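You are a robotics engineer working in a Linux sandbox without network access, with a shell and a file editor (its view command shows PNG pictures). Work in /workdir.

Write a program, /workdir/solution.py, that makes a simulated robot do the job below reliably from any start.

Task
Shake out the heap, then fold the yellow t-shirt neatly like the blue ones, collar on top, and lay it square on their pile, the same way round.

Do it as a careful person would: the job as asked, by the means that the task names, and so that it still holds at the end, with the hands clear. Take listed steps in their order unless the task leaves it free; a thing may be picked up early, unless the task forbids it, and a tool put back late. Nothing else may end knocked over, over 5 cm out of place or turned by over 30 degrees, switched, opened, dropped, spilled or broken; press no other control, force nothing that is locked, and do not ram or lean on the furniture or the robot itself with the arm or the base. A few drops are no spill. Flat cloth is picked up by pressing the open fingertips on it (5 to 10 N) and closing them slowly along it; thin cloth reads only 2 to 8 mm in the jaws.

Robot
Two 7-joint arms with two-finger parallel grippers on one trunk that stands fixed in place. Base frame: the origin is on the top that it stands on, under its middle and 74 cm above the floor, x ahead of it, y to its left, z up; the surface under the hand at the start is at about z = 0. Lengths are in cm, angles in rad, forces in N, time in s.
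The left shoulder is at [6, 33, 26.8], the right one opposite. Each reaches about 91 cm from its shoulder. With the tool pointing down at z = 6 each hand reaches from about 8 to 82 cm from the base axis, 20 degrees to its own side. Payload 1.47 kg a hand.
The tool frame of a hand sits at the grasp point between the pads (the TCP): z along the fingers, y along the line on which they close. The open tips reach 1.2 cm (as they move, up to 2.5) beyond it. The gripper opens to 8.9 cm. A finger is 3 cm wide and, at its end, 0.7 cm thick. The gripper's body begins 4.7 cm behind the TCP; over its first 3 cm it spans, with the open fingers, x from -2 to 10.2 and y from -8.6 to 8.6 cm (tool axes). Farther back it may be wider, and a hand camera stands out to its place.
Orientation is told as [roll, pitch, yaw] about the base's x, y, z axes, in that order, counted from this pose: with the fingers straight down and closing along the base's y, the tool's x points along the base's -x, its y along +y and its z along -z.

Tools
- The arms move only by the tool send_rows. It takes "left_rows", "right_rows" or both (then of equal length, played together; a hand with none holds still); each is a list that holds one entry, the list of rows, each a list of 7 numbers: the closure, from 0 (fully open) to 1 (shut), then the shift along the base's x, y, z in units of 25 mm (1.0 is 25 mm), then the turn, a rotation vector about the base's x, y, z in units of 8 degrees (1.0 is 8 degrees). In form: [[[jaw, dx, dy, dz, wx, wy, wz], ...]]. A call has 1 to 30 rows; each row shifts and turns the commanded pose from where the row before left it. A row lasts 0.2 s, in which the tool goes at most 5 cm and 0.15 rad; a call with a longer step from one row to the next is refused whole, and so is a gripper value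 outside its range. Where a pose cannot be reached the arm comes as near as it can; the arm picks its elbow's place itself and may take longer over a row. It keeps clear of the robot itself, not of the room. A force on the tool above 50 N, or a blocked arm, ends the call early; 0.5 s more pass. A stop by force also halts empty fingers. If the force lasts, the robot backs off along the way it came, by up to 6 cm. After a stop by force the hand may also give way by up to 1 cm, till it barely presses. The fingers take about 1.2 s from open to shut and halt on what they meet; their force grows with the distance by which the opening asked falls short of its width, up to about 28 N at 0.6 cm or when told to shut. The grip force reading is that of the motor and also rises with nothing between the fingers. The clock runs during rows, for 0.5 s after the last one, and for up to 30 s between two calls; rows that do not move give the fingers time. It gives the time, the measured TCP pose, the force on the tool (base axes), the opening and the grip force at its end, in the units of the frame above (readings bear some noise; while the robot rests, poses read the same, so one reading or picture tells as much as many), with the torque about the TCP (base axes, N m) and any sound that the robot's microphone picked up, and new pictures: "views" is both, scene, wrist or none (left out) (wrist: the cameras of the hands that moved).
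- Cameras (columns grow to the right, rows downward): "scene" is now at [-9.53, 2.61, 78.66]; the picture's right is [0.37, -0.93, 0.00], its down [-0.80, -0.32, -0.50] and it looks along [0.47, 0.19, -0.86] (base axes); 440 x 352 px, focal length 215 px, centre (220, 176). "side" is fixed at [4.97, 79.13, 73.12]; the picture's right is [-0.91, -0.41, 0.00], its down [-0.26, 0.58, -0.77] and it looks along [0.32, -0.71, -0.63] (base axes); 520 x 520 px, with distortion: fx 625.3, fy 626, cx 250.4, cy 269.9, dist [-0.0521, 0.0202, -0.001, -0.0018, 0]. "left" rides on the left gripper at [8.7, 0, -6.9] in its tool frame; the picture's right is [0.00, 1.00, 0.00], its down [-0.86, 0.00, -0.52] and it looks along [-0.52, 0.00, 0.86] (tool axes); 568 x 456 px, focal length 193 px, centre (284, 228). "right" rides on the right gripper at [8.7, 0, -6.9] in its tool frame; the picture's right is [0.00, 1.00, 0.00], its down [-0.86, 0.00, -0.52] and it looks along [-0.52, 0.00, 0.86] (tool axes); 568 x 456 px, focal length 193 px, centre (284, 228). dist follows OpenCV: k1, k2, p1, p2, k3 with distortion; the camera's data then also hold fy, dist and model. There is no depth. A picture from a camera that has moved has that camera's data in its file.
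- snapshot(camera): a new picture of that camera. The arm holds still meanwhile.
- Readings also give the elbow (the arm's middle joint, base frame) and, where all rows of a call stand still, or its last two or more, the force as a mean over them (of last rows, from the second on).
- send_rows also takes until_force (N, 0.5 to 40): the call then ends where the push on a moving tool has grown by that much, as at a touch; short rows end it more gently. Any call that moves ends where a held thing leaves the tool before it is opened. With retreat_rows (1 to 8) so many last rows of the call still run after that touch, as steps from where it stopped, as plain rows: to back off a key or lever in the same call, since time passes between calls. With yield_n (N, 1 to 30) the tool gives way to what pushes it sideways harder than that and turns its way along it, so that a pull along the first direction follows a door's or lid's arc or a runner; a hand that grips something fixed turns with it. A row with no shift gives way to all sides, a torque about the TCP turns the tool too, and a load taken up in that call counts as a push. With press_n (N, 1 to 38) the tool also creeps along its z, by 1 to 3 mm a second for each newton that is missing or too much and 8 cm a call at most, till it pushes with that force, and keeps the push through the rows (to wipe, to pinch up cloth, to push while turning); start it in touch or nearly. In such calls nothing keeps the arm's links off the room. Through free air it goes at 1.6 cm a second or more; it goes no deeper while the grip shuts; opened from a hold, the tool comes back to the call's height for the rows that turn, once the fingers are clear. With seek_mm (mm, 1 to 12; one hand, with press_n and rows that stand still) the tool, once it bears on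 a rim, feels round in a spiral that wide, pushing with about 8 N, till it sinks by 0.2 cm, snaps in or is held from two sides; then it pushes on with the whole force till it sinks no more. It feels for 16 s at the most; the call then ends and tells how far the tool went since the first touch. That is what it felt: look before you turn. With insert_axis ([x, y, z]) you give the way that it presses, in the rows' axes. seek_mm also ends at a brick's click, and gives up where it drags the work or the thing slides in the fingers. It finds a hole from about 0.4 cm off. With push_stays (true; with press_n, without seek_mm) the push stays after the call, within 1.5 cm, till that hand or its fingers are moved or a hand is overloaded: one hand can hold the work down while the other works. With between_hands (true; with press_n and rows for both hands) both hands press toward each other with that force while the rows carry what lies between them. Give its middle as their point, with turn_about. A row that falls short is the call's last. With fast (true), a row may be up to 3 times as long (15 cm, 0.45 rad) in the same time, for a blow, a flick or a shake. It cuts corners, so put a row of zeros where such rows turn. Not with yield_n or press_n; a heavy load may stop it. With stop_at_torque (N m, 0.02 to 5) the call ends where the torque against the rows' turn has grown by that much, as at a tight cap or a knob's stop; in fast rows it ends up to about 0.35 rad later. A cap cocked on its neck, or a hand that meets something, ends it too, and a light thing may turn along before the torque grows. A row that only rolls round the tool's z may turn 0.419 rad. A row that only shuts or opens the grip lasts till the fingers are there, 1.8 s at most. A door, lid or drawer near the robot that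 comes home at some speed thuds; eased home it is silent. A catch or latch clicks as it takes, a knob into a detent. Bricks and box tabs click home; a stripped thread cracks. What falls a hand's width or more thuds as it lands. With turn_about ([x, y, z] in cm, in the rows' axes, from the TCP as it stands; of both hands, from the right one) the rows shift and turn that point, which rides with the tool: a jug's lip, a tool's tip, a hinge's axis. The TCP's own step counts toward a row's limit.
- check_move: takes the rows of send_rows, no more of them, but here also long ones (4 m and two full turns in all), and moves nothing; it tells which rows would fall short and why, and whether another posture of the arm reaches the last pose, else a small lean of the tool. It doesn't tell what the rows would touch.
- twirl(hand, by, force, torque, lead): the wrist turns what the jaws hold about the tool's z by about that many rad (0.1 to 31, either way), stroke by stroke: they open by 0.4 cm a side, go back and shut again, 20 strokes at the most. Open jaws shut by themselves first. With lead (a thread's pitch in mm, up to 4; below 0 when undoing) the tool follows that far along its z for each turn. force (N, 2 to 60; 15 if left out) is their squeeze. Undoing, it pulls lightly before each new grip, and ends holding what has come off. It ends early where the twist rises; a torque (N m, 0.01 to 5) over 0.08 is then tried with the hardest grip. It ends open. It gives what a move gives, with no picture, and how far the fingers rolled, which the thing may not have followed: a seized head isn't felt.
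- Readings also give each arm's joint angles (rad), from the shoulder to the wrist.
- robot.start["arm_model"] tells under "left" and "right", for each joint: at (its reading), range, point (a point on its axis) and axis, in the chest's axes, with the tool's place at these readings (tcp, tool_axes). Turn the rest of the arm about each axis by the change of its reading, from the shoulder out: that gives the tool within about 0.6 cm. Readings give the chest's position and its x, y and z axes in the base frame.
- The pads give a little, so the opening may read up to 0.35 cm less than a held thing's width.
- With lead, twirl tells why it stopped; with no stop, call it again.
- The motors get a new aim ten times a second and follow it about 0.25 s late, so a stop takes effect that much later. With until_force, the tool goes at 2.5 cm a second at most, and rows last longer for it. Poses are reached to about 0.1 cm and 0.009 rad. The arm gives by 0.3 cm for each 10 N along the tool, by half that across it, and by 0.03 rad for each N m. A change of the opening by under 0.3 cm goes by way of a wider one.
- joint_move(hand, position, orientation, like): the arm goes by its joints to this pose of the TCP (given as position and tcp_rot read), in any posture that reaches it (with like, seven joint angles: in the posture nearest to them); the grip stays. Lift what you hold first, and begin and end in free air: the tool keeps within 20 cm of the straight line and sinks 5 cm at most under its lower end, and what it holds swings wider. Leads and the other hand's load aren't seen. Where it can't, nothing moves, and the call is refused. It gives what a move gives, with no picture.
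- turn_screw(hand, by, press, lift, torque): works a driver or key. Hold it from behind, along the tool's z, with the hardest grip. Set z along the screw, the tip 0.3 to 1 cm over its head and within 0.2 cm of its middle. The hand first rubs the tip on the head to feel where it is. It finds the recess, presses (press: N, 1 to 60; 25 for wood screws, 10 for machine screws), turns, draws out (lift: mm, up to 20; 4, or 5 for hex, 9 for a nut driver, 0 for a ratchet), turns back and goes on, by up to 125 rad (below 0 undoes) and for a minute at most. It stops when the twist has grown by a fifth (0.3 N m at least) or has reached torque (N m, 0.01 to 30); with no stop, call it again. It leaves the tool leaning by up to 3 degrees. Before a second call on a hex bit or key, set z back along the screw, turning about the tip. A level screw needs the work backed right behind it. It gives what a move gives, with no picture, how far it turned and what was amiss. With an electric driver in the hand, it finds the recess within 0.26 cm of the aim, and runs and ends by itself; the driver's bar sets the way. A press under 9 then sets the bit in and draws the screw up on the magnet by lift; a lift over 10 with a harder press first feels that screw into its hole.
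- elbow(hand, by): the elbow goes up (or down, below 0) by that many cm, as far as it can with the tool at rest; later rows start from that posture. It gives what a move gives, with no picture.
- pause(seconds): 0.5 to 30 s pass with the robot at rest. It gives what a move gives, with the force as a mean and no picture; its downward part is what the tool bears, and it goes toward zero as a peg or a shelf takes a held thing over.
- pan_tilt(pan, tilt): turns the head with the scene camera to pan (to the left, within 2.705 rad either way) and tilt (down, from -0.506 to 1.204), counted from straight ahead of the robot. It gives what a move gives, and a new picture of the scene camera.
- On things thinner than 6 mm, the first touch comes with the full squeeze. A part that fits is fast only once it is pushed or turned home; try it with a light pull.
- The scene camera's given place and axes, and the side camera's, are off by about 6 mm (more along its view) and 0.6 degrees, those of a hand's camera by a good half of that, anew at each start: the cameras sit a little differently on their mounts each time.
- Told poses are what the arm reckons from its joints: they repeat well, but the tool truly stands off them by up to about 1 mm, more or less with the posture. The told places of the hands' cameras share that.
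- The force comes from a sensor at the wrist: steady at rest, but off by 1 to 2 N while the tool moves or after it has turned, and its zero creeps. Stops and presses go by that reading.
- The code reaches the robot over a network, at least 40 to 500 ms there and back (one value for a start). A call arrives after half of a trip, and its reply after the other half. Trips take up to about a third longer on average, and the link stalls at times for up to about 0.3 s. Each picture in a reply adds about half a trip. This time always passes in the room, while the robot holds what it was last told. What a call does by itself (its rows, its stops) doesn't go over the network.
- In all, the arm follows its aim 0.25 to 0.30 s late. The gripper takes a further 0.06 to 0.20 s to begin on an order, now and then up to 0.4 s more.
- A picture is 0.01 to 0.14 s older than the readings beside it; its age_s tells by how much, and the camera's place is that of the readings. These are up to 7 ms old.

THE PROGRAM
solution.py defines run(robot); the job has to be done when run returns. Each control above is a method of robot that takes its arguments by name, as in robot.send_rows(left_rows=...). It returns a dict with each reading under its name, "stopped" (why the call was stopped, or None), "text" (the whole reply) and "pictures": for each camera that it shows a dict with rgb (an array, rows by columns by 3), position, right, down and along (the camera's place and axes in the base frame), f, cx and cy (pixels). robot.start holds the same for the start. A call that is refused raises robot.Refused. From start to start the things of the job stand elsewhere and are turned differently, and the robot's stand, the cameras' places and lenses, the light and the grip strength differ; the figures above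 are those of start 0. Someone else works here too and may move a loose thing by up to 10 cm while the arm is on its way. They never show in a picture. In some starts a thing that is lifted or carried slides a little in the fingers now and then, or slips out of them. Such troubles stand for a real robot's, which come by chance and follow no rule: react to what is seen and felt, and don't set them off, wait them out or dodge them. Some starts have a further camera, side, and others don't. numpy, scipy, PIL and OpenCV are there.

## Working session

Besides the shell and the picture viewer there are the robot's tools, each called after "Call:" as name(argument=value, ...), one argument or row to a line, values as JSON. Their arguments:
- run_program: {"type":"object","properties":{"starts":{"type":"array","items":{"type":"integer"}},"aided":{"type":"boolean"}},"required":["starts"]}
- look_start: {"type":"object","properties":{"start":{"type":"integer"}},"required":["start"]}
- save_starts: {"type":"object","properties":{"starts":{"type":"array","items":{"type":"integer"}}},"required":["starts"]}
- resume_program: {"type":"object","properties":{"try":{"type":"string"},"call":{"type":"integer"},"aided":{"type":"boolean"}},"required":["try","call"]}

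Start 0 reads:
time_s: 0.0
left_position: [35.21, 53.51, 32.61]
left_tcp_rot: [0.0, 0.0, 0.0]
left_contact_force: [0.0, 0.0, 0.0]
left_wrist_torque: [0.0, 0.0, 0.0]
left_opening: 8.88
left_grasp_force: 0.1
left_joint angles: [-0.93, -0.431, 0.255, 2.161, 0.106, 1.4, 2.426]
left_elbow: [2.51, 26.11, 55.59]
right_position: [38.91, 4.47, 32.25]
right_tcp_rot: [0.001, 0.0, 0.0]
right_contact_force: [0.0, 0.0, 0.0]
right_wrist_torque: [0.0, 0.0, 0.0]
right_opening: 8.88
right_grasp_force: 0.0
right_joint angles: [0.768, 0.065, 0.086, 1.693, -0.005, 1.384, -2.288]
right_elbow: [10.8, -27.71, 55.7]
chest position: [-0.01, 0.0, 26.8]
chest axes: [[1.0, 0.0004, 0.0], [-0.0004, 1.0, 0.0], [0.0, 0.0, 1.0]]
head pan, tilt: [0.384, 1.045]
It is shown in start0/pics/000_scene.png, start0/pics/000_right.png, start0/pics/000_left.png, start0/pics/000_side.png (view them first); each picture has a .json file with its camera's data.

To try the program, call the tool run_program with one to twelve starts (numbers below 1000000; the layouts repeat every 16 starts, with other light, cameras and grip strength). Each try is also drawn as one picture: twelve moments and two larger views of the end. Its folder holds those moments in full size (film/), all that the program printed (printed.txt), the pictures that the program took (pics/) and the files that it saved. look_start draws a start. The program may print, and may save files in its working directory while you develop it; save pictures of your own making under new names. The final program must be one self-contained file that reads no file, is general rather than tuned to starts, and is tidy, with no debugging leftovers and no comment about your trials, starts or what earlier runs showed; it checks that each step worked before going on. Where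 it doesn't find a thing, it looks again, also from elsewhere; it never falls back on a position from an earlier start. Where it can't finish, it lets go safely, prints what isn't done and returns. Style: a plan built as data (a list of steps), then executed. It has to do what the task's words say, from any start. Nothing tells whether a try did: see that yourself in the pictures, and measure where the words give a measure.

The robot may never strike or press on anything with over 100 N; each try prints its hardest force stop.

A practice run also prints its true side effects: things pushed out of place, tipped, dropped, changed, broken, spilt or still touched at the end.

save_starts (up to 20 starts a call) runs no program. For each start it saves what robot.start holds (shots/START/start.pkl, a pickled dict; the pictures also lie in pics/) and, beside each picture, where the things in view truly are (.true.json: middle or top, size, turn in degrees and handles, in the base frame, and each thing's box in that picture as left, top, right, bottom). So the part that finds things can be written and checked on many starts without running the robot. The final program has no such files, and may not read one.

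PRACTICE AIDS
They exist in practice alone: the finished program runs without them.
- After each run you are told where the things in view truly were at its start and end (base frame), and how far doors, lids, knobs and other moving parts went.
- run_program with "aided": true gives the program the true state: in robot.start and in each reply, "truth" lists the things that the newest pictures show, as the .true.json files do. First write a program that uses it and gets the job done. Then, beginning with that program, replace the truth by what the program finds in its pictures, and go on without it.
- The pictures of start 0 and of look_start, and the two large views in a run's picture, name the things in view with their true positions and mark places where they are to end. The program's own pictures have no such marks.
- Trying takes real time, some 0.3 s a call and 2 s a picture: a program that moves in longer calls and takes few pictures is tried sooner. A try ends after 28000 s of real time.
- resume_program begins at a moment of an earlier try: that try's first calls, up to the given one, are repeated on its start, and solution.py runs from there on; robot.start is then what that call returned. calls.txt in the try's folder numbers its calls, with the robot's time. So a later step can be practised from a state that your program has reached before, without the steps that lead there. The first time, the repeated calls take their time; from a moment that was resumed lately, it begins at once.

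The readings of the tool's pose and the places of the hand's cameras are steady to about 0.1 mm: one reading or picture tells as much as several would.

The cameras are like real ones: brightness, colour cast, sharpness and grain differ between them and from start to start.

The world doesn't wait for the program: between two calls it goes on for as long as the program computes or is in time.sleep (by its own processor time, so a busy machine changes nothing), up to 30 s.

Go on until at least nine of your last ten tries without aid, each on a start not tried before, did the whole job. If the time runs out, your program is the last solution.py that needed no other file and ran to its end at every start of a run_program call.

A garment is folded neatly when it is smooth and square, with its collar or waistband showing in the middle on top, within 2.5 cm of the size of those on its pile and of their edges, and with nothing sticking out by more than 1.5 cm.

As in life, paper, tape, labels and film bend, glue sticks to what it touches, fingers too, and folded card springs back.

```bash
cd /workdir; ls -laR . | head -50; cat start0/pics/*.json | head -200; nproc; free -g; python3 -V
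```

```text
.:
total 16
drwxr-xr-x  4 agent agent 4096 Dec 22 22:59 .
drwxr-xr-x 22 root  root  4096 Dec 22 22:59 ..
drwxr-xr-x  2 agent agent 4096 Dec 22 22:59 pics
drwxr-xr-x  3 agent agent 4096 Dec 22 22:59 start0

./pics:
total 8
drwxr-xr-x 2 agent agent 4096 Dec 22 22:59 .
drwxr-xr-x 4 agent agent 4096 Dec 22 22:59 ..

./start0:
total 12
drwxr-xr-x 3 agent agent 4096 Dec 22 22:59 .
drwxr-xr-x 4 agent agent 4096 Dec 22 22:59 ..
drwxr-xr-x 2 agent agent 4096 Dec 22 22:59 pics

./start0/pics:
total 1156
drwxr-xr-x 2 agent agent   4096 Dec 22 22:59 .
drwxr-xr-x 3 agent agent   4096 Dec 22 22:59 ..
-rw-r--r-- 1 agent agent    191 Jan  1  1970 000_left.json
-rw-r--r-- 1 agent agent 246558 Jan  1  1970 000_left.png
-rw-r--r-- 1 agent agent    192 Jan  1  1970 000_right.json
-rw-r--r-- 1 agent agent 314970 Jan  1  1970 000_right.png
-rw-r--r-- 1 agent agent    191 Jan  1  1970 000_scene.json
-rw-r--r-- 1 agent agent 240315 Jan  1  1970 000_scene.png
-rw-r--r-- 1 agent agent    274 Jan  1  1970 000_side.json
-rw-r--r-- 1 agent agent 351696 Jan  1  1970 000_side.png
{"position": [26.51, 53.48, 39.58], "right": [0.0015, 1.0, 0.0007], "down": [0.8566, -0.0016, 0.516], "along": [0.516, -0.0002, -0.8566], "f": 192.9, "cx": 284.0, "cy": 228.0, "age_s": 0.033}{"position": [30.22, 4.48, 39.33], "right": [0.0007, 1.0, 0.0004], "down": [0.8562, -0.0008, 0.5166], "along": [0.5166, -0.0001, -0.8562], "f": 192.9, "cx": 284.0, "cy": 228.0, "age_s": 0.047}{"position": [-9.53, 2.61, 78.66], "right": [0.3745, -0.9272, 0.0], "down": [-0.802, -0.324, -0.5018], "along": [0.4653, 0.1879, -0.865], "f": 214.9, "cx": 220.0, "cy": 176.0, "age_s": 0.041}{"position": [4.97, 79.13, 73.12], "right": [-0.9114, -0.4116, 0.0], "down": [-0.2604, 0.5765, -0.7745], "along": [0.3188, -0.7059, -0.6325], "f": 625.3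, "cx": 250.4, "cy": 269.9, "fy": 626.0, "dist": [-0.0521, 0.0202, -0.001, -0.0018, 0], "model": "radial", "age_s": 0.069}2
               total        used        free      shared  buff/cache   available
Mem:               3           0           3           0           0           3
Swap:              0           0           0
Python 3.13.15
```

View /workdir/start0/pics/000_scene.png

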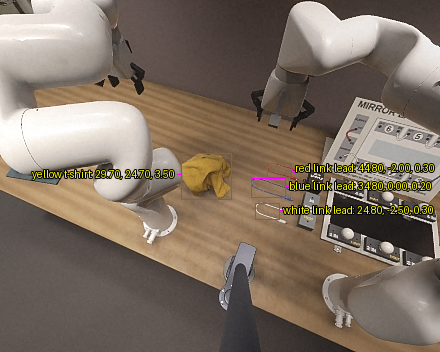

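View /workdir/start0/pics/000_side.png

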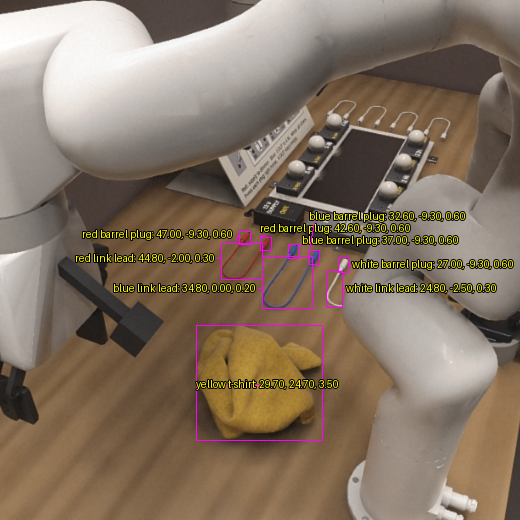

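View /workdir/start0/pics/000_left.png

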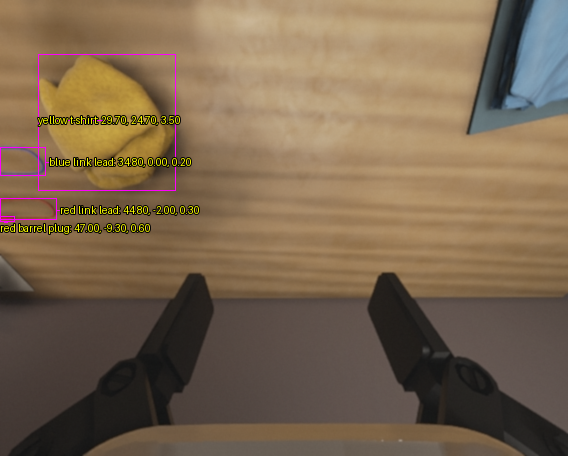

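View /workdir/start0/pics/000_right.png

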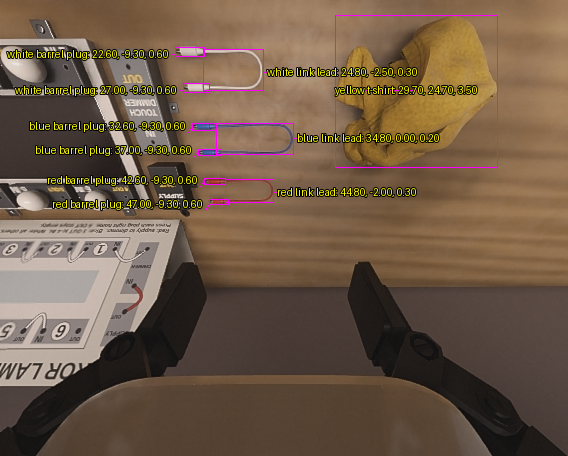

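Call:
save_starts(
  starts=[0,1,2,3,4,5,6,7,8,9,10,11,12,13,14,15],
)

```text
shots/0: start.pkl, pics/000_scene.true.json, pics/000_right.true.json, pics/000_left.true.json, pics/000_side.true.json
shots/1: start.pkl, pics/000_scene.true.json, pics/000_right.true.json, pics/000_left.true.json, pics/000_side.true.json
shots/2: start.pkl, pics/000_scene.true.json, pics/000_right.true.json, pics/000_left.true.json, pics/000_side.true.json
shots/3: start.pkl, pics/000_scene.true.json, pics/000_right.true.json, pics/000_left.true.json, pics/000_side.true.json
shots/4: start.pkl, pics/000_scene.true.json, pics/000_right.true.json, pics/000_left.true.json, pics/000_side.true.json
shots/5: start.pkl, pics/000_scene.true.json, pics/000_right.true.json, pics/000_left.true.json, pics/000_side.true.json
shots/6: start.pkl, pics/000_scene.true.json, pics/000_right.true.json, pics/000_left.true.json, pics/000_side.true.json
shots/7: start.pkl, pics/000_scene.true.json, pics/000_right.true.json, pics/000_left.true.json, pics/000_side.true.json
shots/8: start.pkl, pics/000_scene.true.json, pics/000_right.true.json, pics/000_left.true.json, pics/000_side.true.json
shots/9: start.pkl, pics/000_scene.true.json, pics/000_right.true.json, pics/000_left.true.json, pics/000_side.true.json
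shots/10: start.pkl, pics/000_scene.true.json, pics/000_right.true.json, pics/000_left.true.json, pics/000_side.true.json
shots/11: start.pkl, pics/000_scene.true.json, pics/000_right.true.json, pics/000_left.true.json, pics/000_side.true.json
shots/12: start.pkl, pics/000_scene.true.json, pics/000_right.true.json, pics/000_left.true.json, pics/000_side.true.json
shots/13: start.pkl, pics/000_scene.true.json, pics/000_right.true.json, pics/000_left.true.json, pics/000_side.true.json
shots/14: start.pkl, pics/000_scene.true.json, pics/000_right.true.json, pics/000_left.true.json, pics/000_side.true.json
shots/15: start.pkl, pics/000_scene.true.json, pics/000_right.true.json, pics/000_left.true.json, pics/000_side.true.json
```

Call:
look_start(
  start=1,
)

```text
time_s: 0.0
left_position: [34.88, 17.89, 36.93]
left_tcp_rot: [0.002, 0.0, 0.0]
left_contact_force: [0.0, 0.0, 0.0]
left_wrist_torque: [0.0, 0.0, 0.0]
left_opening: 8.89
left_grasp_force: 0.0
left_joint angles: [0.913, -0.534, -0.304, 2.103, -0.155, 1.553, -2.491]
left_elbow: [0.69, 42.41, 54.6]
right_position: [43.6, -15.56, 29.57]
right_tcp_rot: [0.0, -0.002, 0.0]
right_contact_force: [0.0, 0.0, 0.0]
right_wrist_torque: [0.0, 0.0, 0.0]
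right_opening: 8.89
right_grasp_force: 0.1
right_joint angles: [1.513, -0.396, -0.916, 2.066, -0.321, 1.333, -2.429]
right_elbow: [9.69, -41.62, 55.09]
chest position: [-0.01, -0.01, 26.78]
chest axes: [[1.0, 0.0004, 0.0], [-0.0004, 1.0, 0.0], [0.0, 0.0, 1.0]]
head pan, tilt: [0.014, 1.044]
pictures: runs/002_start1/pics/000_scene.png, runs/002_start1/pics/000_right.png, runs/002_start1/pics/000_left.png, runs/002_start1/pics/000_side.png
```

```bash
cd /workdir; ls shots/0 shots/0/pics; cat shots/0/pics/000_scene.true.json; echo; cat shots/0/pics/000_left.true.json; echo; python3 -c "
import pickle,pprint
d=pickle.load(open('shots/0/start.pkl','rb'))
for k,v in d.items():
    if k=='pictures':
        for c,p in v.items(): print(c,{a:(b if a!='rgb' else b.shape) for a,b in p.items()})
    else: print(k,':',v)
"
pip list 2>/dev/null; which gcc g++ cc clang
```

```text
shots/0:
pics
start.pkl

shots/0/pics:
000_left.json
000_left.png
000_left.true.json
000_right.json
000_right.png
000_right.true.json
000_scene.json
000_scene.png
000_scene.true.json
000_side.json
000_side.png
000_side.true.json
{"time_s": 0.0, "things": [{"name": "yellow t-shirt", "centre": [29.7, 24.7, 3.5], "corners": [[20.6, 28.0, 4.5], [23.6, 14.7, 0.4], [38.7, 17.8, 0.2], [30.6, 34.1, 4.5]], "top_z": 9.7, "own_corners": [[28.8, 29.5, 0.1], [30.7, 24.5, 0.1], [22.9, 15.1, 0.1], [25.2, 23.3, 0.1]], "lies_open": 0.16, "neck": [26.5, 22.5, 5.8], "box": [181, 153, 231, 199]}, {"name": "blue link lead", "centre": [34.8, 0.0, 0.2], "corners": [[33.2, 5.8, 0.2], [32.6, -7.3, 0.6], [37.0, -7.3, 0.6], [36.4, 5.8, 0.2]], "top_z": 0.6, "box": [251, 178, 285, 197]}, {"name": "red link lead", "centre": [44.8, -2.0, 0.3], "corners": [[43.1, 1.6, 0.2], [42.6, -7.3, 0.6], [47.0, -7.3, 0.6], [46.5, 1.6, 0.2]], "top_z":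 0.6, "box": [267, 163, 291, 177]}, {"name": "blue barrel plug", "centre": [37.0, -9.3, 0.6], "size": [1.1, 1.1, 4.2], "yaw": 180.0, "tilt": 90, "foot_top_z": [0.0, 1.1]}, {"name": "red barrel plug", "centre": [42.6, -9.3, 0.6], "size": [1.1, 1.1, 4.2], "yaw": -3.0, "tilt": 90, "foot_top_z": [0.0, 1.1]}, {"name": "blue barrel plug", "centre": [32.6, -9.3, 0.6], "size": [1.1, 1.1, 4.2], "yaw": 0.0, "tilt": 90, "foot_top_z": [0.0, 1.1]}, {"name": "red barrel plug", "centre": [47.0, -9.3, 0.6], "size": [1.1, 1.1, 4.2], "yaw": -176.0, "tilt": 90, "foot_top_z": [0.0, 1.1]}, {"name": "white link lead", "centre": [24.8, -2.5, 0.3], "corners": [[23.2, 0.8, 0.2], [22.6, -7.3, 0.6], [27.0, -7.3, 0.6], [26.4, 0.8, 0.2]], "top_z": 0.6, "box": [255, 203, 279, 219]}, {"name": "white barrel plug", "centre": [27.0, -9.3, 0.6], "size": [1.1, 1.1, 4.2], "yaw": -175.0, "tilt": 90, "foot_top_z": [0.0, 1.1]}, {"name": "white barrel plug", "centre": [22.6, -9.3, 0.6], "size": [1.1, 1.1, 4.2], "yaw": -4.0, "tilt": 90, "foot_top_z": [0.0, 1.1]}]}
{"time_s": 0.0, "things": [{"name": "yellow t-shirt", "centre": [29.7, 24.7, 3.5], "corners": [[20.6, 28.0, 4.5], [23.6, 14.7, 0.4], [38.7, 17.8, 0.2], [30.6, 34.1, 4.5]], "top_z": 9.7, "own_corners": [[28.8, 29.5, 0.1], [30.7, 24.5, 0.1], [22.9, 15.1, 0.1], [25.2, 23.3, 0.1]], "lies_open": 0.16, "neck": [26.5, 22.5, 5.8], "box": [38, 54, 175, 190]}, {"name": "blue link lead", "centre": [34.8, 0.0, 0.2], "corners": [[33.2, 5.8, 0.2], [32.6, -7.3, 0.6], [37.0, -7.3, 0.6], [36.4, 5.8, 0.2]], "top_z": 0.6, "box": [0, 147, 45, 175]}, {"name": "red link lead", "centre": [44.8, -2.0, 0.3], "corners": [[43.1, 1.6, 0.2], [42.6, -7.3, 0.6], [47.0, -7.3, 0.6], [46.5, 1.6, 0.2]], "top_z": 0.6, "box": [0, 198, 56, 219]}, {"name": "blue barrel plug", "centre": [37.0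, -9.3, 0.6], "size": [1.1, 1.1, 4.2], "yaw": 180.0, "tilt": 90, "foot_top_z": [0.0, 1.1]}, {"name": "red barrel plug", "centre": [42.6, -9.3, 0.6], "size": [1.1, 1.1, 4.2], "yaw": -3.0, "tilt": 90, "foot_top_z": [0.0, 1.1]}, {"name": "blue barrel plug", "centre": [32.6, -9.3, 0.6], "size": [1.1, 1.1, 4.2], "yaw": 0.0, "tilt": 90, "foot_top_z": [0.0, 1.1]}, {"name": "red barrel plug", "centre": [47.0, -9.3, 0.6], "size": [1.1, 1.1, 4.2], "yaw": -176.0, "tilt": 90, "foot_top_z": [0.0, 1.1], "box": [0, 216, 14, 221]}, {"name": "white link lead", "centre": [24.8, -2.5, 0.3], "corners": [[23.2, 0.8, 0.2], [22.6, -7.3, 0.6], [27.0, -7.3, 0.6], [26.4, 0.8, 0.2]], "top_z": 0.6}, {"name": "white barrel plug", "centre": [27.0, -9.3, 0.6], "size": [1.1, 1.1, 4.2], "yaw": -175.0, "tilt": 90, "foot_top_z": [0.0, 1.1]}, {"name": "white barrel plug", "centre": [22.6, -9.3, 0.6], "size": [1.1, 1.1, 4.2], "yaw": -4.0, "tilt": 90, "foot_top_z": [0.0, 1.1]}]}
stopped : None
text : time_s: 0.0
left_position: [35.21, 53.51, 32.61]
left_tcp_rot: [0.0, 0.0, 0.0]
left_contact_force: [0.0, 0.0, 0.0]
left_wrist_torque: [0.0, 0.0, 0.0]
left_opening: 8.88
left_grasp_force: 0.1
left_joint angles: [-0.93, -0.431, 0.255, 2.161, 0.106, 1.4, 2.426]
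left_elbow: [2.51, 26.11, 55.59]
right_position: [38.91, 4.47, 32.25]
right_tcp_rot: [0.001, 0.0, 0.0]
right_contact_force: [0.0, 0.0, 0.0]
right_wrist_torque: [0.0, 0.0, 0.0]
right_opening: 8.88
right_grasp_force: 0.0
right_joint angles: [0.768, 0.065, 0.086, 1.693, -0.005, 1.384, -2.288]
right_elbow: [10.8, -27.71, 55.7]
chest position: [-0.01, 0.0, 26.8]
chest axes: [[1.0, 0.0004, 0.0], [-0.0004, 1.0, 0.0], [0.0, 0.0, 1.0]]
head pan, tilt: [0.384, 1.045]
time_s : 0.0
left_position : [35.21, 53.51, 32.61]
left_tcp_rot : [0.0, 0.0, 0.0]
left_contact_force : [0.0, 0.0, 0.0]
left_wrist_torque : [0.0, 0.0, 0.0]
left_opening : 8.88
left_grasp_force : 0.1
left_joint angles : [-0.93, -0.431, 0.255, 2.161, 0.106, 1.4, 2.426]
left_elbow : [2.51, 26.11, 55.59]
right_position : [38.91, 4.47, 32.25]
right_tcp_rot : [0.001, 0.0, 0.0]
right_contact_force : [0.0, 0.0, 0.0]
right_wrist_torque : [0.0, 0.0, 0.0]
right_opening : 8.88
right_grasp_force : 0.0
right_joint angles : [0.768, 0.065, 0.086, 1.693, -0.005, 1.384, -2.288]
right_elbow : [10.8, -27.71, 55.7]
chest position : [-0.01, 0.0, 26.8]
chest axes : [[1.0, 0.0004, 0.0], [-0.0004, 1.0, 0.0], [0.0, 0.0, 1.0]]
head pan, tilt : [0.384, 1.045]
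scene {'position': array([-9.53,  2.61, 78.66]), 'right': array([ 0.3745, -0.9272,  0.    ]), 'down': array([-0.802 , -0.324 , -0.5018]), 'along': array([ 0.4653,  0.1879, -0.865 ]), 'f': 214.9, 'cx': 220.0, 'cy': 176.0, 'age_s': 0.041, 'rgb': (352, 440, 3)}
right {'position': array([30.22,  4.48, 39.33]), 'right': array([7.e-04, 1.e+00, 4.e-04]), 'down': array([ 8.562e-01, -8.000e-04,  5.166e-01]), 'along': array([ 5.166e-01, -1.000e-04, -8.562e-01]), 'f': 192.9, 'cx': 284.0, 'cy': 228.0, 'age_s': 0.047, 'rgb': (456, 568, 3)}
left {'position': array([26.51, 53.48, 39.58]), 'right': array([1.5e-03, 1.0e+00, 7.0e-04]), 'down': array([ 0.8566, -0.0016,  0.516 ]), 'along': array([ 5.160e-01, -2.000e-04, -8.566e-01]), 'f': 192.9, 'cx': 284.0, 'cy': 228.0, 'age_s': 0.033, 'rgb': (456, 568, 3)}
side {'position': array([ 4.97, 79.13, 73.12]), 'right': array([-0.9114, -0.4116,  0.    ]), 'down': array([-0.2604,  0.5765, -0.7745]), 'along': array([ 0.3188, -0.7059, -0.6325]), 'f': 625.3, 'cx': 250.4, 'cy': 269.9, 'fy': 626.0, 'dist': array([-0.0521,  0.0202, -0.001 , -0.0018,  0.    ]), 'model': 'radial', 'age_s': 0.069, 'rgb': (520, 520, 3)}
arm_model : {'left': {'at': [-0.92956, -0.4304, 0.25482, 2.16107, 0.10577, 1.39958, 2.42531], 'range': [[-3.05433, 3.05433], [-2.02458, 2.05949], [-3.05433, 3.05433], [-0.05236, 3.15905], [-3.05433, 3.05433], [-1.65806, 3.10669], [-3.05433, 3.05433]], 'point': [[6.0, 33.0, 0.0], [6.0, 33.0, 0.0], [-1.31, 23.21, 26.63], [2.51, 26.11, 28.75], [29.52, 48.49, 30.5], [29.52, 48.49, 30.5], [35.25, 53.48, 20.8]], 'axis': [[0.0, 0.0, -1.0], [-0.8013, 0.5982, 0.0], [0.2496, 0.3343, -0.9088], [-0.6384, 0.7625, 0.1052], [-0.7438, -0.6463, 0.1705], [-0.6557, 0.755, 0.0011], [0.0008, -0.0007, 1.0]], 'slides': [False, False, False, False, False, False, False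], 'tcp': [35.24, 53.49, 5.82], 'tool_axes': [[-1.0, 0.0011, 0.0008], [0.0011, 1.0, 0.0007], [-0.0008, 0.0007, -1.0]]}, 'right': {'at': [0.76812, 0.06528, 0.08517, 1.69314, -0.00541, 1.38317, -2.28743], 'range': [[-3.05433, 3.05433], [-2.02458, 2.05949], [-3.05433, 3.05433], [-0.05236, 3.15905], [-3.05433, 3.05433], [-1.65806, 3.10669], [-3.05433, 3.05433]], 'point': [[6.0, -33.0, 0.0], [6.0, -33.0, 0.0], [7.38, -31.67, 29.24], [10.82, -27.72, 28.9], [33.9, -1.29, 30.13], [33.9, -1.29, 30.13], [38.9, 4.44, 20.44]], 'axis': [[0.0, 0.0, 1.0], [-0.6948, 0.7192, 0.0], [0.047, 0.0454, 0.9979], [-0.7533, 0.6576, 0.0056], [0.6454, 0.7408, -0.1863], [-0.754, 0.6569, 0.0002], [0.0, 0.0003, -1.0]], 'slides': [False, False, False, False, False, False, False], 'tcp': [38.9, 4.45, 5.46], 'tool_axes': [[-1.0, 0.0, 0.0], [0.0, 1.0, 0.0003], [0.0, 0.0003, -1.0]]}}which: no gcc in (/usr/local/sbin:/usr/local/bin:/usr/sbin:/usr/bin:/sbin:/bin)
which: no g++ in (/usr/local/sbin:/usr/local/bin:/usr/sbin:/usr/bin:/sbin:/bin)
which: no cc in (/usr/local/sbin:/usr/local/bin:/usr/sbin:/usr/bin:/sbin:/bin)
which: no clang in (/usr/local/sbin:/usr/local/bin:/usr/sbin:/usr/bin:/sbin:/bin)
```

```bash
cd /workdir; mkdir -p tools view; cat > tools/mont.py <<'E'
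import sys,cv2,numpy as np
def mont(files,out,cols=4,w=440,labels=None):
    ims=[]
    for i,f in enumerate(files):
        im=cv2.imread(f) if isinstance(f,str) else f
        if im is None: im=np.zeros((100,125,3),np.uint8)
        im=cv2.resize(im,(w,int(im.shape[0]*w/im.shape[1])),interpolation=cv2.INTER_AREA if w<im.shape[1] else cv2.INTER_CUBIC)
        lab=labels[i] if labels else (f[-30:] if isinstance(f,str) else str(i))
        cv2.putText(im,lab,(3,14),0,0.45,(0,0,0),3);cv2.putText(im,lab,(3,14),0,0.45,(255,255,255),1)
        ims.append(im)
    h=max(i.shape[0] for i in ims)
    ims=[np.pad(i,((0,h-i.shape[0]),(0,0),(0,0))) for i in ims]
    while len(ims)%cols: ims.append(np.zeros_like(ims[0]))
    cv2.imwrite(out,np.vstack([np.hstack(ims[i:i+cols]) for i in range(0,len(ims),cols)]))
if __name__=='__main__':
    mont(sys.argv[4:],sys.argv[1],int(sys.argv[2]),int(sys.argv[3]))
E
python3 tools/mont.py view/a.png 4 440 $(for i in $(seq 0 15); do echo shots/$i/pics/000_scene.png; done)
python3 tools/mont.py view/b.png 4 440 $(for i in $(seq 0 15); do echo shots/$i/pics/000_side.png; done)
python3 - <<'E'
import json,glob
for i in range(16):
    seen={}
    for f in glob.glob(f'shots/{i}/pics/*.true.json'):
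        d=json.load(open(f))
        if isinstance(d,dict): d=d.get('things',d)
        for t in d:
            seen[t.get('name')]={k:v for k,v in t.items() if k not in('box','name')}
    print(i)
    for k,v in seen.items(): print('   ',k,v)
E
```

```text
0
    yellow t-shirt {'centre': [29.7, 24.7, 3.5], 'corners': [[20.6, 28.0, 4.5], [23.6, 14.7, 0.4], [38.7, 17.8, 0.2], [30.6, 34.1, 4.5]], 'top_z': 9.7, 'own_corners': [[28.8, 29.5, 0.1], [30.7, 24.5, 0.1], [22.9, 15.1, 0.1], [25.2, 23.3, 0.1]], 'lies_open': 0.16, 'neck': [26.5, 22.5, 5.8]}
    blue link lead {'centre': [34.8, 0.0, 0.2], 'corners': [[33.2, 5.8, 0.2], [32.6, -7.3, 0.6], [37.0, -7.3, 0.6], [36.4, 5.8, 0.2]], 'top_z': 0.6}
    red link lead {'centre': [44.8, -2.0, 0.3], 'corners': [[43.1, 1.6, 0.2], [42.6, -7.3, 0.6], [47.0, -7.3, 0.6], [46.5, 1.6, 0.2]], 'top_z': 0.6}
    blue barrel plug {'centre': [32.6, -9.3, 0.6], 'size': [1.1, 1.1, 4.2], 'yaw': 0.0, 'tilt': 90, 'foot_top_z': [0.0, 1.1]}
    red barrel plug {'centre': [47.0, -9.3, 0.6], 'size': [1.1, 1.1, 4.2], 'yaw': -176.0, 'tilt': 90, 'foot_top_z': [0.0, 1.1]}
    white link lead {'centre': [24.8, -2.5, 0.3], 'corners': [[23.2, 0.8, 0.2], [22.6, -7.3, 0.6], [27.0, -7.3, 0.6], [26.4, 0.8, 0.2]], 'top_z': 0.6}
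    white barrel plug {'centre': [22.6, -9.3, 0.6], 'size': [1.1, 1.1, 4.2], 'yaw': -4.0, 'tilt': 90, 'foot_top_z': [0.0, 1.1]}
1
    yellow t-shirt {'centre': [31.2, 6.6, 3.5], 'corners': [[21.6, 6.4, 4.2], [30.7, -5.1, 0.4], [42.4, 4.9, 0.2], [27.4, 15.3, 4.5]], 'top_z': 9.7, 'own_corners': [[28.0, 10.3, 0.1], [32.1, 6.9, 0.1], [29.9, -5.0, 0.1], [27.9, 3.2, 0.1]], 'lies_open': 0.16, 'neck': [29.5, 3.2, 5.8]}
    red link lead {'centre': [39.8, -22.0, 0.3], 'corners': [[38.1, -18.4, 0.2], [37.6, -27.3, 0.6], [42.0, -27.3, 0.6], [41.5, -18.4, 0.2]], 'top_z': 0.6}
    red barrel plug {'centre': [37.6, -29.3, 0.6], 'size': [1.1, 1.1, 4.2], 'yaw': -3.0, 'tilt': 90, 'foot_top_z': [0.0, 1.1]}
    blue link lead {'centre': [29.8, -20.0, 0.2], 'corners': [[28.3, -14.2, 0.2], [27.6, -27.3, 0.6], [32.0, -27.3, 0.6], [31.4, -14.2, 0.2]], 'top_z': 0.6}
    blue barrel plug {'centre': [27.6, -29.3, 0.6], 'size': [1.1, 1.1, 4.2], 'yaw': 0.0, 'tilt': 90, 'foot_top_z': [0.0, 1.1]}
    white link lead {'centre': [19.8, -22.5, 0.3], 'corners': [[18.2, -19.2, 0.2], [17.6, -27.3, 0.6], [22.0, -27.3, 0.6], [21.4, -19.2, 0.2]], 'top_z': 0.6}
    white barrel plug {'centre': [17.6, -29.3, 0.6], 'size': [1.1, 1.1, 4.2], 'yaw': -4.0, 'tilt': 90, 'foot_top_z': [0.0, 1.1]}
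2
    yellow t-shirt {'centre': [29.2, -0.6, 3.5], 'corners': [[20.5, -4.8, 4.5], [32.1, -12.0, 0.4], [40.4, 0.9, 0.2], [23.1, 6.7, 4.5]], 'top_z': 9.7, 'own_corners': [[25.1, 2.1, 0.1], [30.0, 0.0, 0.1], [31.3, -12.1, 0.1], [27.1, -4.8, 0.1]], 'lies_open': 0.16, 'neck': [28.5, -4.4, 5.8]}
    red link lead {'centre': [39.8, -27.0, 0.3], 'corners': [[38.1, -23.4, 0.2], [37.6, -32.3, 0.6], [42.0, -32.3, 0.6], [41.5, -23.4, 0.2]], 'top_z': 0.6}
    blue link lead {'centre': [29.8, -25.0, 0.2], 'corners': [[28.3, -19.2, 0.2], [27.6, -32.3, 0.6], [32.0, -32.3, 0.6], [31.4, -19.2, 0.2]], 'top_z': 0.6}
    red barrel plug {'centre': [37.6, -34.3, 0.6], 'size': [1.1, 1.1, 4.2], 'yaw': -3.0, 'tilt': 90, 'foot_top_z': [0.0, 1.1]}
    blue barrel plug {'centre': [27.6, -34.3, 0.6], 'size': [1.1, 1.1, 4.2], 'yaw': 0.0, 'tilt': 90, 'foot_top_z': [0.0, 1.1]}
    white link lead {'centre': [19.8, -27.5, 0.3], 'corners': [[18.2, -24.2, 0.2], [17.6, -32.3, 0.6], [22.0, -32.3, 0.6], [21.4, -24.2, 0.2]], 'top_z': 0.6}
    white barrel plug {'centre': [17.6, -34.3, 0.6], 'size': [1.1, 1.1, 4.2], 'yaw': -4.0, 'tilt': 90, 'foot_top_z': [0.0, 1.1]}
3
    yellow t-shirt {'centre': [33.4, 0.5, 3.5], 'corners': [[24.0, -1.6, 4.5], [33.7, -11.2, 0.4], [44.7, -0.4, 0.2], [29.1, 9.0, 4.5]], 'top_z': 9.7, 'own_corners': [[30.0, 4.1, 0.1], [34.3, 0.9, 0.1], [32.9, -11.2, 0.1], [30.4, -3.1, 0.1]], 'lies_open': 0.16, 'neck': [31.9, -3.0, 5.8]}
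    red link lead {'centre': [44.8, -27.0, 0.3], 'corners': [[43.1, -23.4, 0.2], [42.6, -32.3, 0.6], [47.0, -32.3, 0.6], [46.5, -23.4, 0.2]], 'top_z': 0.6}
    blue link lead {'centre': [34.8, -25.0, 0.2], 'corners': [[33.3, -19.2, 0.2], [32.6, -32.3, 0.6], [37.0, -32.3, 0.6], [36.4, -19.2, 0.2]], 'top_z': 0.6}
    red barrel plug {'centre': [47.0, -34.3, 0.6], 'size': [1.1, 1.1, 4.2], 'yaw': -176.0, 'tilt': 90, 'foot_top_z': [0.0, 1.1]}
    blue barrel plug {'centre': [32.6, -34.3, 0.6], 'size': [1.1, 1.1, 4.2], 'yaw': 0.0, 'tilt': 90, 'foot_top_z': [0.0, 1.1]}
    white link lead {'centre': [24.8, -27.5, 0.3], 'corners': [[23.2, -24.2, 0.2], [22.6, -32.3, 0.6], [27.0, -32.3, 0.6], [26.4, -24.2, 0.2]], 'top_z': 0.6}
    white barrel plug {'centre': [22.6, -34.3, 0.6], 'size': [1.1, 1.1, 4.2], 'yaw': -4.0, 'tilt': 90, 'foot_top_z': [0.0, 1.1]}
4
    yellow t-shirt {'centre': [29.8, 7.6, 3.5], 'corners': [[20.1, 7.0, 4.5], [28.2, -4.0, 0.4], [40.8, 4.9, 0.2], [26.8, 16.6, 4.5]], 'top_z': 9.7, 'own_corners': [[27.0, 11.6, 0.1], [30.8, 7.8, 0.1], [27.4, -3.9, 0.1], [26.2, 4.4, 0.1]], 'lies_open': 0.16, 'neck': [27.8, 4.3, 5.8]}
    red link lead {'centre': [39.8, -22.0, 0.3], 'corners': [[38.1, -18.4, 0.2], [37.6, -27.3, 0.6], [42.0, -27.3, 0.6], [41.5, -18.4, 0.2]], 'top_z': 0.6}
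    red barrel plug {'centre': [37.6, -29.3, 0.6], 'size': [1.1, 1.1, 4.2], 'yaw': -3.0, 'tilt': 90, 'foot_top_z': [0.0, 1.1]}
    blue link lead {'centre': [29.8, -20.0, 0.2], 'corners': [[28.3, -14.2, 0.2], [27.6, -27.3, 0.6], [32.0, -27.3, 0.6], [31.4, -14.2, 0.2]], 'top_z': 0.6}
    blue barrel plug {'centre': [27.6, -29.3, 0.6], 'size': [1.1, 1.1, 4.2], 'yaw': 0.0, 'tilt': 90, 'foot_top_z': [0.0, 1.1]}
    white link lead {'centre': [19.8, -22.5, 0.3], 'corners': [[18.2, -19.2, 0.2], [17.6, -27.3, 0.6], [22.0, -27.3, 0.6], [21.4, -19.2, 0.2]], 'top_z': 0.6}
    white barrel plug {'centre': [17.6, -29.3, 0.6], 'size': [1.1, 1.1, 4.2], 'yaw': -4.0, 'tilt': 90, 'foot_top_z': [0.0, 1.1]}
5
    yellow t-shirt {'centre': [30.1, 0.9, 3.5], 'corners': [[20.4, 1.3, 4.5], [27.4, -10.5, 0.4], [40.7, -3.0, 0.2], [28.1, 10.1, 4.5]], 'top_z': 9.7, 'own_corners': [[27.7, 5.1, 0.1], [31.1, 1.0, 0.1], [26.6, -10.3, 0.1], [26.3, -1.9, 0.1]], 'lies_open': 0.16, 'neck': [27.8, -2.2, 5.8]}
    red link lead {'centre': [39.8, -27.0, 0.3], 'corners': [[38.1, -23.4, 0.2], [37.6, -32.3, 0.6], [42.0, -32.3, 0.6], [41.5, -23.4, 0.2]], 'top_z': 0.6}
    blue link lead {'centre': [29.8, -25.0, 0.2], 'corners': [[28.3, -19.2, 0.2], [27.6, -32.3, 0.6], [32.0, -32.3, 0.6], [31.4, -19.2, 0.2]], 'top_z': 0.6}
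    red barrel plug {'centre': [37.6, -34.3, 0.6], 'size': [1.1, 1.1, 4.2], 'yaw': -3.0, 'tilt': 90, 'foot_top_z': [0.0, 1.1]}
    blue barrel plug {'centre': [27.6, -34.3, 0.6], 'size': [1.1, 1.1, 4.2], 'yaw': 0.0, 'tilt': 90, 'foot_top_z': [0.0, 1.1]}
    white link lead {'centre': [19.8, -27.5, 0.3], 'corners': [[18.2, -24.2, 0.2], [17.6, -32.3, 0.6], [22.0, -32.3, 0.6], [21.4, -24.2, 0.2]], 'top_z': 0.6}
    white barrel plug {'centre': [22.0, -34.3, 0.6], 'size': [1.1, 1.1, 4.2], 'yaw': -175.0, 'tilt': 90, 'foot_top_z': [0.0, 1.1]}
6
    yellow t-shirt {'centre': [30.6, 9.0, 3.5], 'corners': [[21.0, 8.2, 4.5], [29.2, -2.6, 0.4], [41.7, 6.4, 0.2], [27.6, 17.9, 4.5]], 'top_z': 9.7, 'own_corners': [[27.8, 12.9, 0.1], [31.6, 9.2, 0.1], [28.4, -2.5, 0.1], [27.2, 5.8, 0.1]], 'lies_open': 0.16, 'neck': [28.7, 5.7, 5.8]}
    red link lead {'centre': [39.8, -17.0, 0.3], 'corners': [[38.1, -13.4, 0.2], [37.6, -22.3, 0.6], [42.0, -22.3, 0.6], [41.5, -13.4, 0.2]], 'top_z': 0.6}
    red barrel plug {'centre': [37.6, -24.3, 0.6], 'size': [1.1, 1.1, 4.2], 'yaw': -3.0, 'tilt': 90, 'foot_top_z': [0.0, 1.1]}
    blue link lead {'centre': [29.8, -15.0, 0.2], 'corners': [[28.3, -9.2, 0.2], [27.6, -22.3, 0.6], [32.0, -22.3, 0.6], [31.4, -9.2, 0.2]], 'top_z': 0.6}
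    blue barrel plug {'centre': [27.6, -24.3, 0.6], 'size': [1.1, 1.1, 4.2], 'yaw': 0.0, 'tilt': 90, 'foot_top_z': [0.0, 1.1]}
    white link lead {'centre': [19.8, -17.5, 0.3], 'corners': [[18.2, -14.2, 0.2], [17.6, -22.3, 0.6], [22.0, -22.3, 0.6], [21.4, -14.2, 0.2]], 'top_z': 0.6}
    white barrel plug {'centre': [22.0, -24.3, 0.6], 'size': [1.1, 1.1, 4.2], 'yaw': -175.0, 'tilt': 90, 'foot_top_z': [0.0, 1.1]}
7
    yellow t-shirt {'centre': [28.0, -2.5, 3.5], 'corners': [[18.4, -3.3, 4.5], [26.7, -14.2, 0.4], [39.1, -5.1, 0.2], [25.0, 6.4, 4.5]], 'top_z': 9.7, 'own_corners': [[25.2, 1.4, 0.1], [29.0, -2.3, 0.1], [25.9, -14.0, 0.1], [24.6, -5.7, 0.1]], 'lies_open': 0.16, 'neck': [26.1, -5.8, 5.8]}
    blue link lead {'centre': [34.8, -30.0, 0.2], 'corners': [[33.3, -24.2, 0.2], [32.6, -37.3, 0.6], [37.0, -37.3, 0.6], [36.4, -24.2, 0.2]], 'top_z': 0.6}
    red link lead {'centre': [44.8, -32.0, 0.3], 'corners': [[43.1, -28.4, 0.2], [42.6, -37.3, 0.6], [47.0, -37.3, 0.6], [46.5, -28.4, 0.2]], 'top_z': 0.6}
    blue barrel plug {'centre': [32.6, -39.3, 0.6], 'size': [1.1, 1.1, 4.2], 'yaw': 0.0, 'tilt': 90, 'foot_top_z': [0.0, 1.1]}
    red barrel plug {'centre': [47.0, -39.3, 0.6], 'size': [1.1, 1.1, 4.2], 'yaw': -176.0, 'tilt': 90, 'foot_top_z': [0.0, 1.1]}
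    white link lead {'centre': [24.8, -32.5, 0.3], 'corners': [[23.2, -29.2, 0.2], [22.6, -37.3, 0.6], [27.0, -37.3, 0.6], [26.4, -29.2, 0.2]], 'top_z': 0.6}
    white barrel plug {'centre': [22.6, -39.3, 0.6], 'size': [1.1, 1.1, 4.2], 'yaw': -4.0, 'tilt': 90, 'foot_top_z': [0.0, 1.1]}
8
    yellow t-shirt {'centre': [25.2, 34.9, 3.5], 'corners': [[15.6, 36.2, 4.5], [21.4, 23.8, 0.4], [35.5, 30.1, 0.2], [24.1, 44.3, 4.5]], 'top_z': 9.7, 'own_corners': [[23.3, 39.4, 0.1], [26.2, 35.0, 0.1], [20.7, 24.1, 0.1], [21.1, 32.5, 0.1]], 'lies_open': 0.16, 'neck': [22.6, 32.1, 5.8]}
    red barrel plug {'centre': [42.6, 0.7, 0.6], 'size': [1.1, 1.1, 4.2], 'yaw': -3.0, 'tilt': 90, 'foot_top_z': [0.0, 1.1]}
    red link lead {'centre': [44.8, 8.0, 0.3], 'corners': [[43.1, 11.6, 0.2], [42.6, 2.7, 0.6], [47.0, 2.7, 0.6], [46.5, 11.6, 0.2]], 'top_z': 0.6}
    blue barrel plug {'centre': [32.6, 0.7, 0.6], 'size': [1.1, 1.1, 4.2], 'yaw': 0.0, 'tilt': 90, 'foot_top_z': [0.0, 1.1]}
    blue link lead {'centre': [34.8, 10.0, 0.2], 'corners': [[33.2, 15.8, 0.2], [32.6, 2.7, 0.6], [37.0, 2.7, 0.6], [36.4, 15.8, 0.2]], 'top_z': 0.6}
    white barrel plug {'centre': [22.6, 0.7, 0.6], 'size': [1.1, 1.1, 4.2], 'yaw': -4.0, 'tilt': 90, 'foot_top_z': [0.0, 1.1]}
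    white link lead {'centre': [24.8, 7.5, 0.3], 'corners': [[23.2, 10.8, 0.2], [22.6, 2.7, 0.6], [27.0, 2.7, 0.6], [26.4, 10.8, 0.2]], 'top_z': 0.6}
    wiring chart {'centre': [61.2, -30.0, 13.3], 'size': [42.0, 19.3, 26.5], 'yaw': -90.0, 'tilt': 0, 'foot_top_z': [0.0, 26.5]}
9
    yellow t-shirt {'centre': [25.0, 8.4, 3.5], 'corners': [[15.5, 6.7, 4.5], [24.8, -3.3, 0.4], [36.3, 6.9, 0.2], [21.1, 17.0, 4.5]], 'top_z': 9.7, 'own_corners': [[21.8, 12.0, 0.1], [26.0, 8.7, 0.1], [24.0, -3.3, 0.1], [21.9, 4.8, 0.1]], 'lies_open': 0.16, 'neck': [23.4, 4.9, 5.8]}
    red link lead {'centre': [39.8, -22.0, 0.3], 'corners': [[38.1, -18.4, 0.2], [37.6, -27.3, 0.6], [42.0, -27.3, 0.6], [41.5, -18.4, 0.2]], 'top_z': 0.6}
    blue link lead {'centre': [29.8, -20.0, 0.2], 'corners': [[28.2, -14.2, 0.2], [27.6, -27.3, 0.6], [32.0, -27.3, 0.6], [31.4, -14.2, 0.2]], 'top_z': 0.6}
    red barrel plug {'centre': [42.0, -29.3, 0.6], 'size': [1.1, 1.1, 4.2], 'yaw': -176.0, 'tilt': 90, 'foot_top_z': [0.0, 1.1]}
    blue barrel plug {'centre': [27.6, -29.3, 0.6], 'size': [1.1, 1.1, 4.2], 'yaw': 0.0, 'tilt': 90, 'foot_top_z': [0.0, 1.1]}
    white link lead {'centre': [19.8, -22.5, 0.3], 'corners': [[18.2, -19.2, 0.2], [17.6, -27.3, 0.6], [22.0, -27.3, 0.6], [21.4, -19.2, 0.2]], 'top_z': 0.6}
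    white barrel plug {'centre': [17.6, -29.3, 0.6], 'size': [1.1, 1.1, 4.2], 'yaw': -4.0, 'tilt': 90, 'foot_top_z': [0.0, 1.1]}
10
    yellow t-shirt {'centre': [35.4, 1.3, 3.5], 'corners': [[25.8, 2.1, 4.5], [32.2, -10.0, 0.4], [45.9, -3.0, 0.2], [33.9, 10.6, 4.5]], 'top_z': 9.7, 'own_corners': [[33.3, 5.7, 0.1], [36.5, 1.4, 0.1], [31.4, -9.7, 0.1], [31.5, -1.3, 0.1]], 'lies_open': 0.17, 'neck': [33.0, -1.6, 5.8]}
    red link lead {'centre': [44.8, -27.0, 0.3], 'corners': [[43.1, -23.4, 0.2], [42.6, -32.3, 0.6], [47.0, -32.3, 0.6], [46.5, -23.4, 0.2]], 'top_z': 0.6}
    blue link lead {'centre': [34.8, -25.0, 0.2], 'corners': [[33.3, -19.2, 0.2], [32.6, -32.3, 0.6], [37.0, -32.3, 0.6], [36.4, -19.2, 0.2]], 'top_z': 0.6}
    red barrel plug {'centre': [47.0, -34.3, 0.6], 'size': [1.1, 1.1, 4.2], 'yaw': -176.0, 'tilt': 90, 'foot_top_z': [0.0, 1.1]}
    blue barrel plug {'centre': [32.6, -34.3, 0.6], 'size': [1.1, 1.1, 4.2], 'yaw': 0.0, 'tilt': 90, 'foot_top_z': [0.0, 1.1]}
    white link lead {'centre': [24.8, -27.5, 0.3], 'corners': [[23.2, -24.2, 0.2], [22.6, -32.3, 0.6], [27.0, -32.3, 0.6], [26.4, -24.2, 0.2]], 'top_z': 0.6}
    white barrel plug {'centre': [22.6, -34.3, 0.6], 'size': [1.1, 1.1, 4.2], 'yaw': -4.0, 'tilt': 90, 'foot_top_z': [0.0, 1.1]}
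11
    yellow t-shirt {'centre': [31.3, -12.5, 3.5], 'corners': [[21.9, -14.9, 4.5], [31.9, -24.2, 0.4], [42.6, -13.1, 0.2], [26.7, -4.2, 4.5]], 'top_z': 9.7, 'own_corners': [[27.8, -9.1, 0.1], [32.2, -12.1, 0.1], [31.1, -24.2, 0.1], [28.4, -16.3, 0.1]], 'lies_open': 0.16, 'neck': [29.9, -16.1, 5.8]}
    red barrel plug {'centre': [42.0, -44.3, 0.6], 'size': [1.1, 1.1, 4.2], 'yaw': -176.0, 'tilt': 90, 'foot_top_z': [0.0, 1.1]}
    blue barrel plug {'centre': [27.6, -44.3, 0.6], 'size': [1.1, 1.1, 4.2], 'yaw': 0.0, 'tilt': 90, 'foot_top_z': [0.0, 1.1]}
    red link lead {'centre': [39.8, -37.0, 0.3], 'corners': [[38.1, -33.4, 0.2], [37.6, -42.3, 0.6], [42.0, -42.3, 0.6], [41.5, -33.4, 0.2]], 'top_z': 0.6}
    white barrel plug {'centre': [17.6, -44.3, 0.6], 'size': [1.1, 1.1, 4.2], 'yaw': -4.0, 'tilt': 90, 'foot_top_z': [0.0, 1.1]}
    blue link lead {'centre': [29.8, -35.0, 0.2], 'corners': [[28.2, -29.2, 0.2], [27.6, -42.3, 0.6], [32.0, -42.3, 0.6], [31.4, -29.2, 0.2]], 'top_z': 0.6}
    wiring chart {'centre': [56.2, -75.0, 13.3], 'size': [42.0, 19.3, 26.5], 'yaw': -90.0, 'tilt': 0, 'foot_top_z': [0.0, 26.5]}
    white link lead {'centre': [19.8, -37.5, 0.3], 'corners': [[18.2, -34.2, 0.2], [17.6, -42.3, 0.6], [22.0, -42.3, 0.6], [21.4, -34.2, 0.2]], 'top_z': 0.6}
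12
    yellow t-shirt {'centre': [25.8, 37.3, 3.5], 'corners': [[16.5, 39.9, 4.5], [20.5, 26.9, 0.4], [35.3, 31.1, 0.2], [26.0, 46.8, 4.5]], 'top_z': 9.7, 'own_corners': [[24.5, 42.0, 0.1], [26.8, 37.2, 0.1], [19.8, 27.2, 0.1], [21.4, 35.5, 0.1]], 'lies_open': 0.17, 'neck': [22.8, 34.9, 5.8]}
    red barrel plug {'centre': [42.6, 0.7, 0.6], 'size': [1.1, 1.1, 4.2], 'yaw': -3.0, 'tilt': 90, 'foot_top_z': [0.0, 1.1]}
    red link lead {'centre': [44.8, 8.0, 0.3], 'corners': [[43.1, 11.6, 0.2], [42.6, 2.7, 0.6], [47.0, 2.7, 0.6], [46.5, 11.6, 0.2]], 'top_z': 0.6}
    blue barrel plug {'centre': [32.6, 0.7, 0.6], 'size': [1.1, 1.1, 4.2], 'yaw': 0.0, 'tilt': 90, 'foot_top_z': [0.0, 1.1]}
    blue link lead {'centre': [34.8, 10.0, 0.2], 'corners': [[33.2, 15.8, 0.2], [32.6, 2.7, 0.6], [37.0, 2.7, 0.6], [36.3, 15.8, 0.2]], 'top_z': 0.6}
    white barrel plug {'centre': [22.6, 0.7, 0.6], 'size': [1.1, 1.1, 4.2], 'yaw': -4.0, 'tilt': 90, 'foot_top_z': [0.0, 1.1]}
    white link lead {'centre': [24.8, 7.5, 0.3], 'corners': [[23.2, 10.8, 0.2], [22.6, 2.7, 0.6], [27.0, 2.7, 0.6], [26.4, 10.8, 0.2]], 'top_z': 0.6}
    wiring chart {'centre': [61.2, -30.0, 13.3], 'size': [42.0, 19.3, 26.5], 'yaw': -90.0, 'tilt': 0, 'foot_top_z': [0.0, 26.5]}
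13
    yellow t-shirt {'centre': [26.3, 2.9, 3.5], 'corners': [[17.1, 0.1, 4.5], [27.4, -8.8, 0.4], [37.6, 2.7, 0.2], [21.4, 11.0, 4.5]], 'top_z': 9.7, 'own_corners': [[22.7, 6.2, 0.1], [27.2, 3.3, 0.1], [26.6, -8.8, 0.1], [23.6, -1.0, 0.1]], 'lies_open': 0.16, 'neck': [25.1, -0.8, 5.8]}
    red link lead {'centre': [39.8, -27.0, 0.3], 'corners': [[38.1, -23.4, 0.2], [37.6, -32.3, 0.6], [42.0, -32.3, 0.6], [41.5, -23.4, 0.2]], 'top_z': 0.6}
    blue link lead {'centre': [29.8, -25.0, 0.2], 'corners': [[28.3, -19.2, 0.2], [27.6, -32.3, 0.6], [32.0, -32.3, 0.6], [31.4, -19.2, 0.2]], 'top_z': 0.6}
    red barrel plug {'centre': [37.6, -34.3, 0.6], 'size': [1.1, 1.1, 4.2], 'yaw': -3.0, 'tilt': 90, 'foot_top_z': [0.0, 1.1]}
    blue barrel plug {'centre': [27.6, -34.3, 0.6], 'size': [1.1, 1.1, 4.2], 'yaw': 0.0, 'tilt': 90, 'foot_top_z': [0.0, 1.1]}
    white link lead {'centre': [19.8, -27.5, 0.3], 'corners': [[18.2, -24.2, 0.2], [17.6, -32.3, 0.6], [22.0, -32.3, 0.6], [21.4, -24.2, 0.2]], 'top_z': 0.6}
    white barrel plug {'centre': [17.6, -34.3, 0.6], 'size': [1.1, 1.1, 4.2], 'yaw': -4.0, 'tilt': 90, 'foot_top_z': [0.0, 1.1]}
14
    yellow t-shirt {'centre': [32.5, 8.1, 3.5], 'corners': [[23.2, 10.7, 4.5], [27.2, -2.3, 0.4], [42.0, 1.9, 0.2], [32.7, 17.6, 4.5]], 'top_z': 9.7, 'own_corners': [[31.2, 12.8, 0.1], [33.5, 8.0, 0.1], [26.5, -1.9, 0.1], [28.1, 6.3, 0.1]], 'lies_open': 0.16, 'neck': [29.5, 5.7, 5.8]}
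    blue link lead {'centre': [34.8, -20.0, 0.2], 'corners': [[33.3, -14.2, 0.2], [32.6, -27.3, 0.6], [37.0, -27.3, 0.6], [36.4, -14.2, 0.2]], 'top_z': 0.6}
    red link lead {'centre': [44.8, -22.0, 0.3], 'corners': [[43.1, -18.4, 0.2], [42.6, -27.3, 0.6], [47.0, -27.3, 0.6], [46.5, -18.4, 0.2]], 'top_z': 0.6}
    white link lead {'centre': [24.8, -22.5, 0.3], 'corners': [[23.2, -19.2, 0.2], [22.6, -27.3, 0.6], [27.0, -27.3, 0.6], [26.4, -19.2, 0.2]], 'top_z': 0.6}
    blue barrel plug {'centre': [32.6, -29.3, 0.6], 'size': [1.1, 1.1, 4.2], 'yaw': 0.0, 'tilt': 90, 'foot_top_z': [0.0, 1.1]}
    red barrel plug {'centre': [47.0, -29.3, 0.6], 'size': [1.1, 1.1, 4.2], 'yaw': -176.0, 'tilt': 90, 'foot_top_z': [0.0, 1.1]}
    white barrel plug {'centre': [22.6, -29.3, 0.6], 'size': [1.1, 1.1, 4.2], 'yaw': -4.0, 'tilt': 90, 'foot_top_z': [0.0, 1.1]}
15
    yellow t-shirt {'centre': [36.7, 14.2, 3.5], 'corners': [[27.6, 10.9, 4.5], [38.4, 2.6, 0.4], [48.0, 14.6, 0.2], [31.4, 22.0, 4.5]], 'top_z': 9.7, 'own_corners': [[32.9, 17.3, 0.1], [37.6, 14.7, 0.1], [37.6, 2.5, 0.1], [34.2, 10.2, 0.1]], 'lies_open': 0.16, 'neck': [35.6, 10.5, 5.8]}
    red link lead {'centre': [44.8, -12.0, 0.3], 'corners': [[43.1, -8.4, 0.2], [42.6, -17.3, 0.6], [47.0, -17.3, 0.6], [46.5, -8.4, 0.2]], 'top_z': 0.6}
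    blue link lead {'centre': [34.8, -10.0, 0.2], 'corners': [[33.2, -4.2, 0.2], [32.6, -17.3, 0.6], [37.0, -17.3, 0.6], [36.4, -4.2, 0.2]], 'top_z': 0.6}
    red barrel plug {'centre': [42.6, -19.3, 0.6], 'size': [1.1, 1.1, 4.2], 'yaw': -3.0, 'tilt': 90, 'foot_top_z': [0.0, 1.1]}
    blue barrel plug {'centre': [32.6, -19.3, 0.6], 'size': [1.1, 1.1, 4.2], 'yaw': 0.0, 'tilt': 90, 'foot_top_z': [0.0, 1.1]}
    white link lead {'centre': [24.8, -12.5, 0.3], 'corners': [[23.2, -9.2, 0.2], [22.6, -17.3, 0.6], [27.0, -17.3, 0.6], [26.4, -9.2, 0.2]], 'top_z': 0.6}
```

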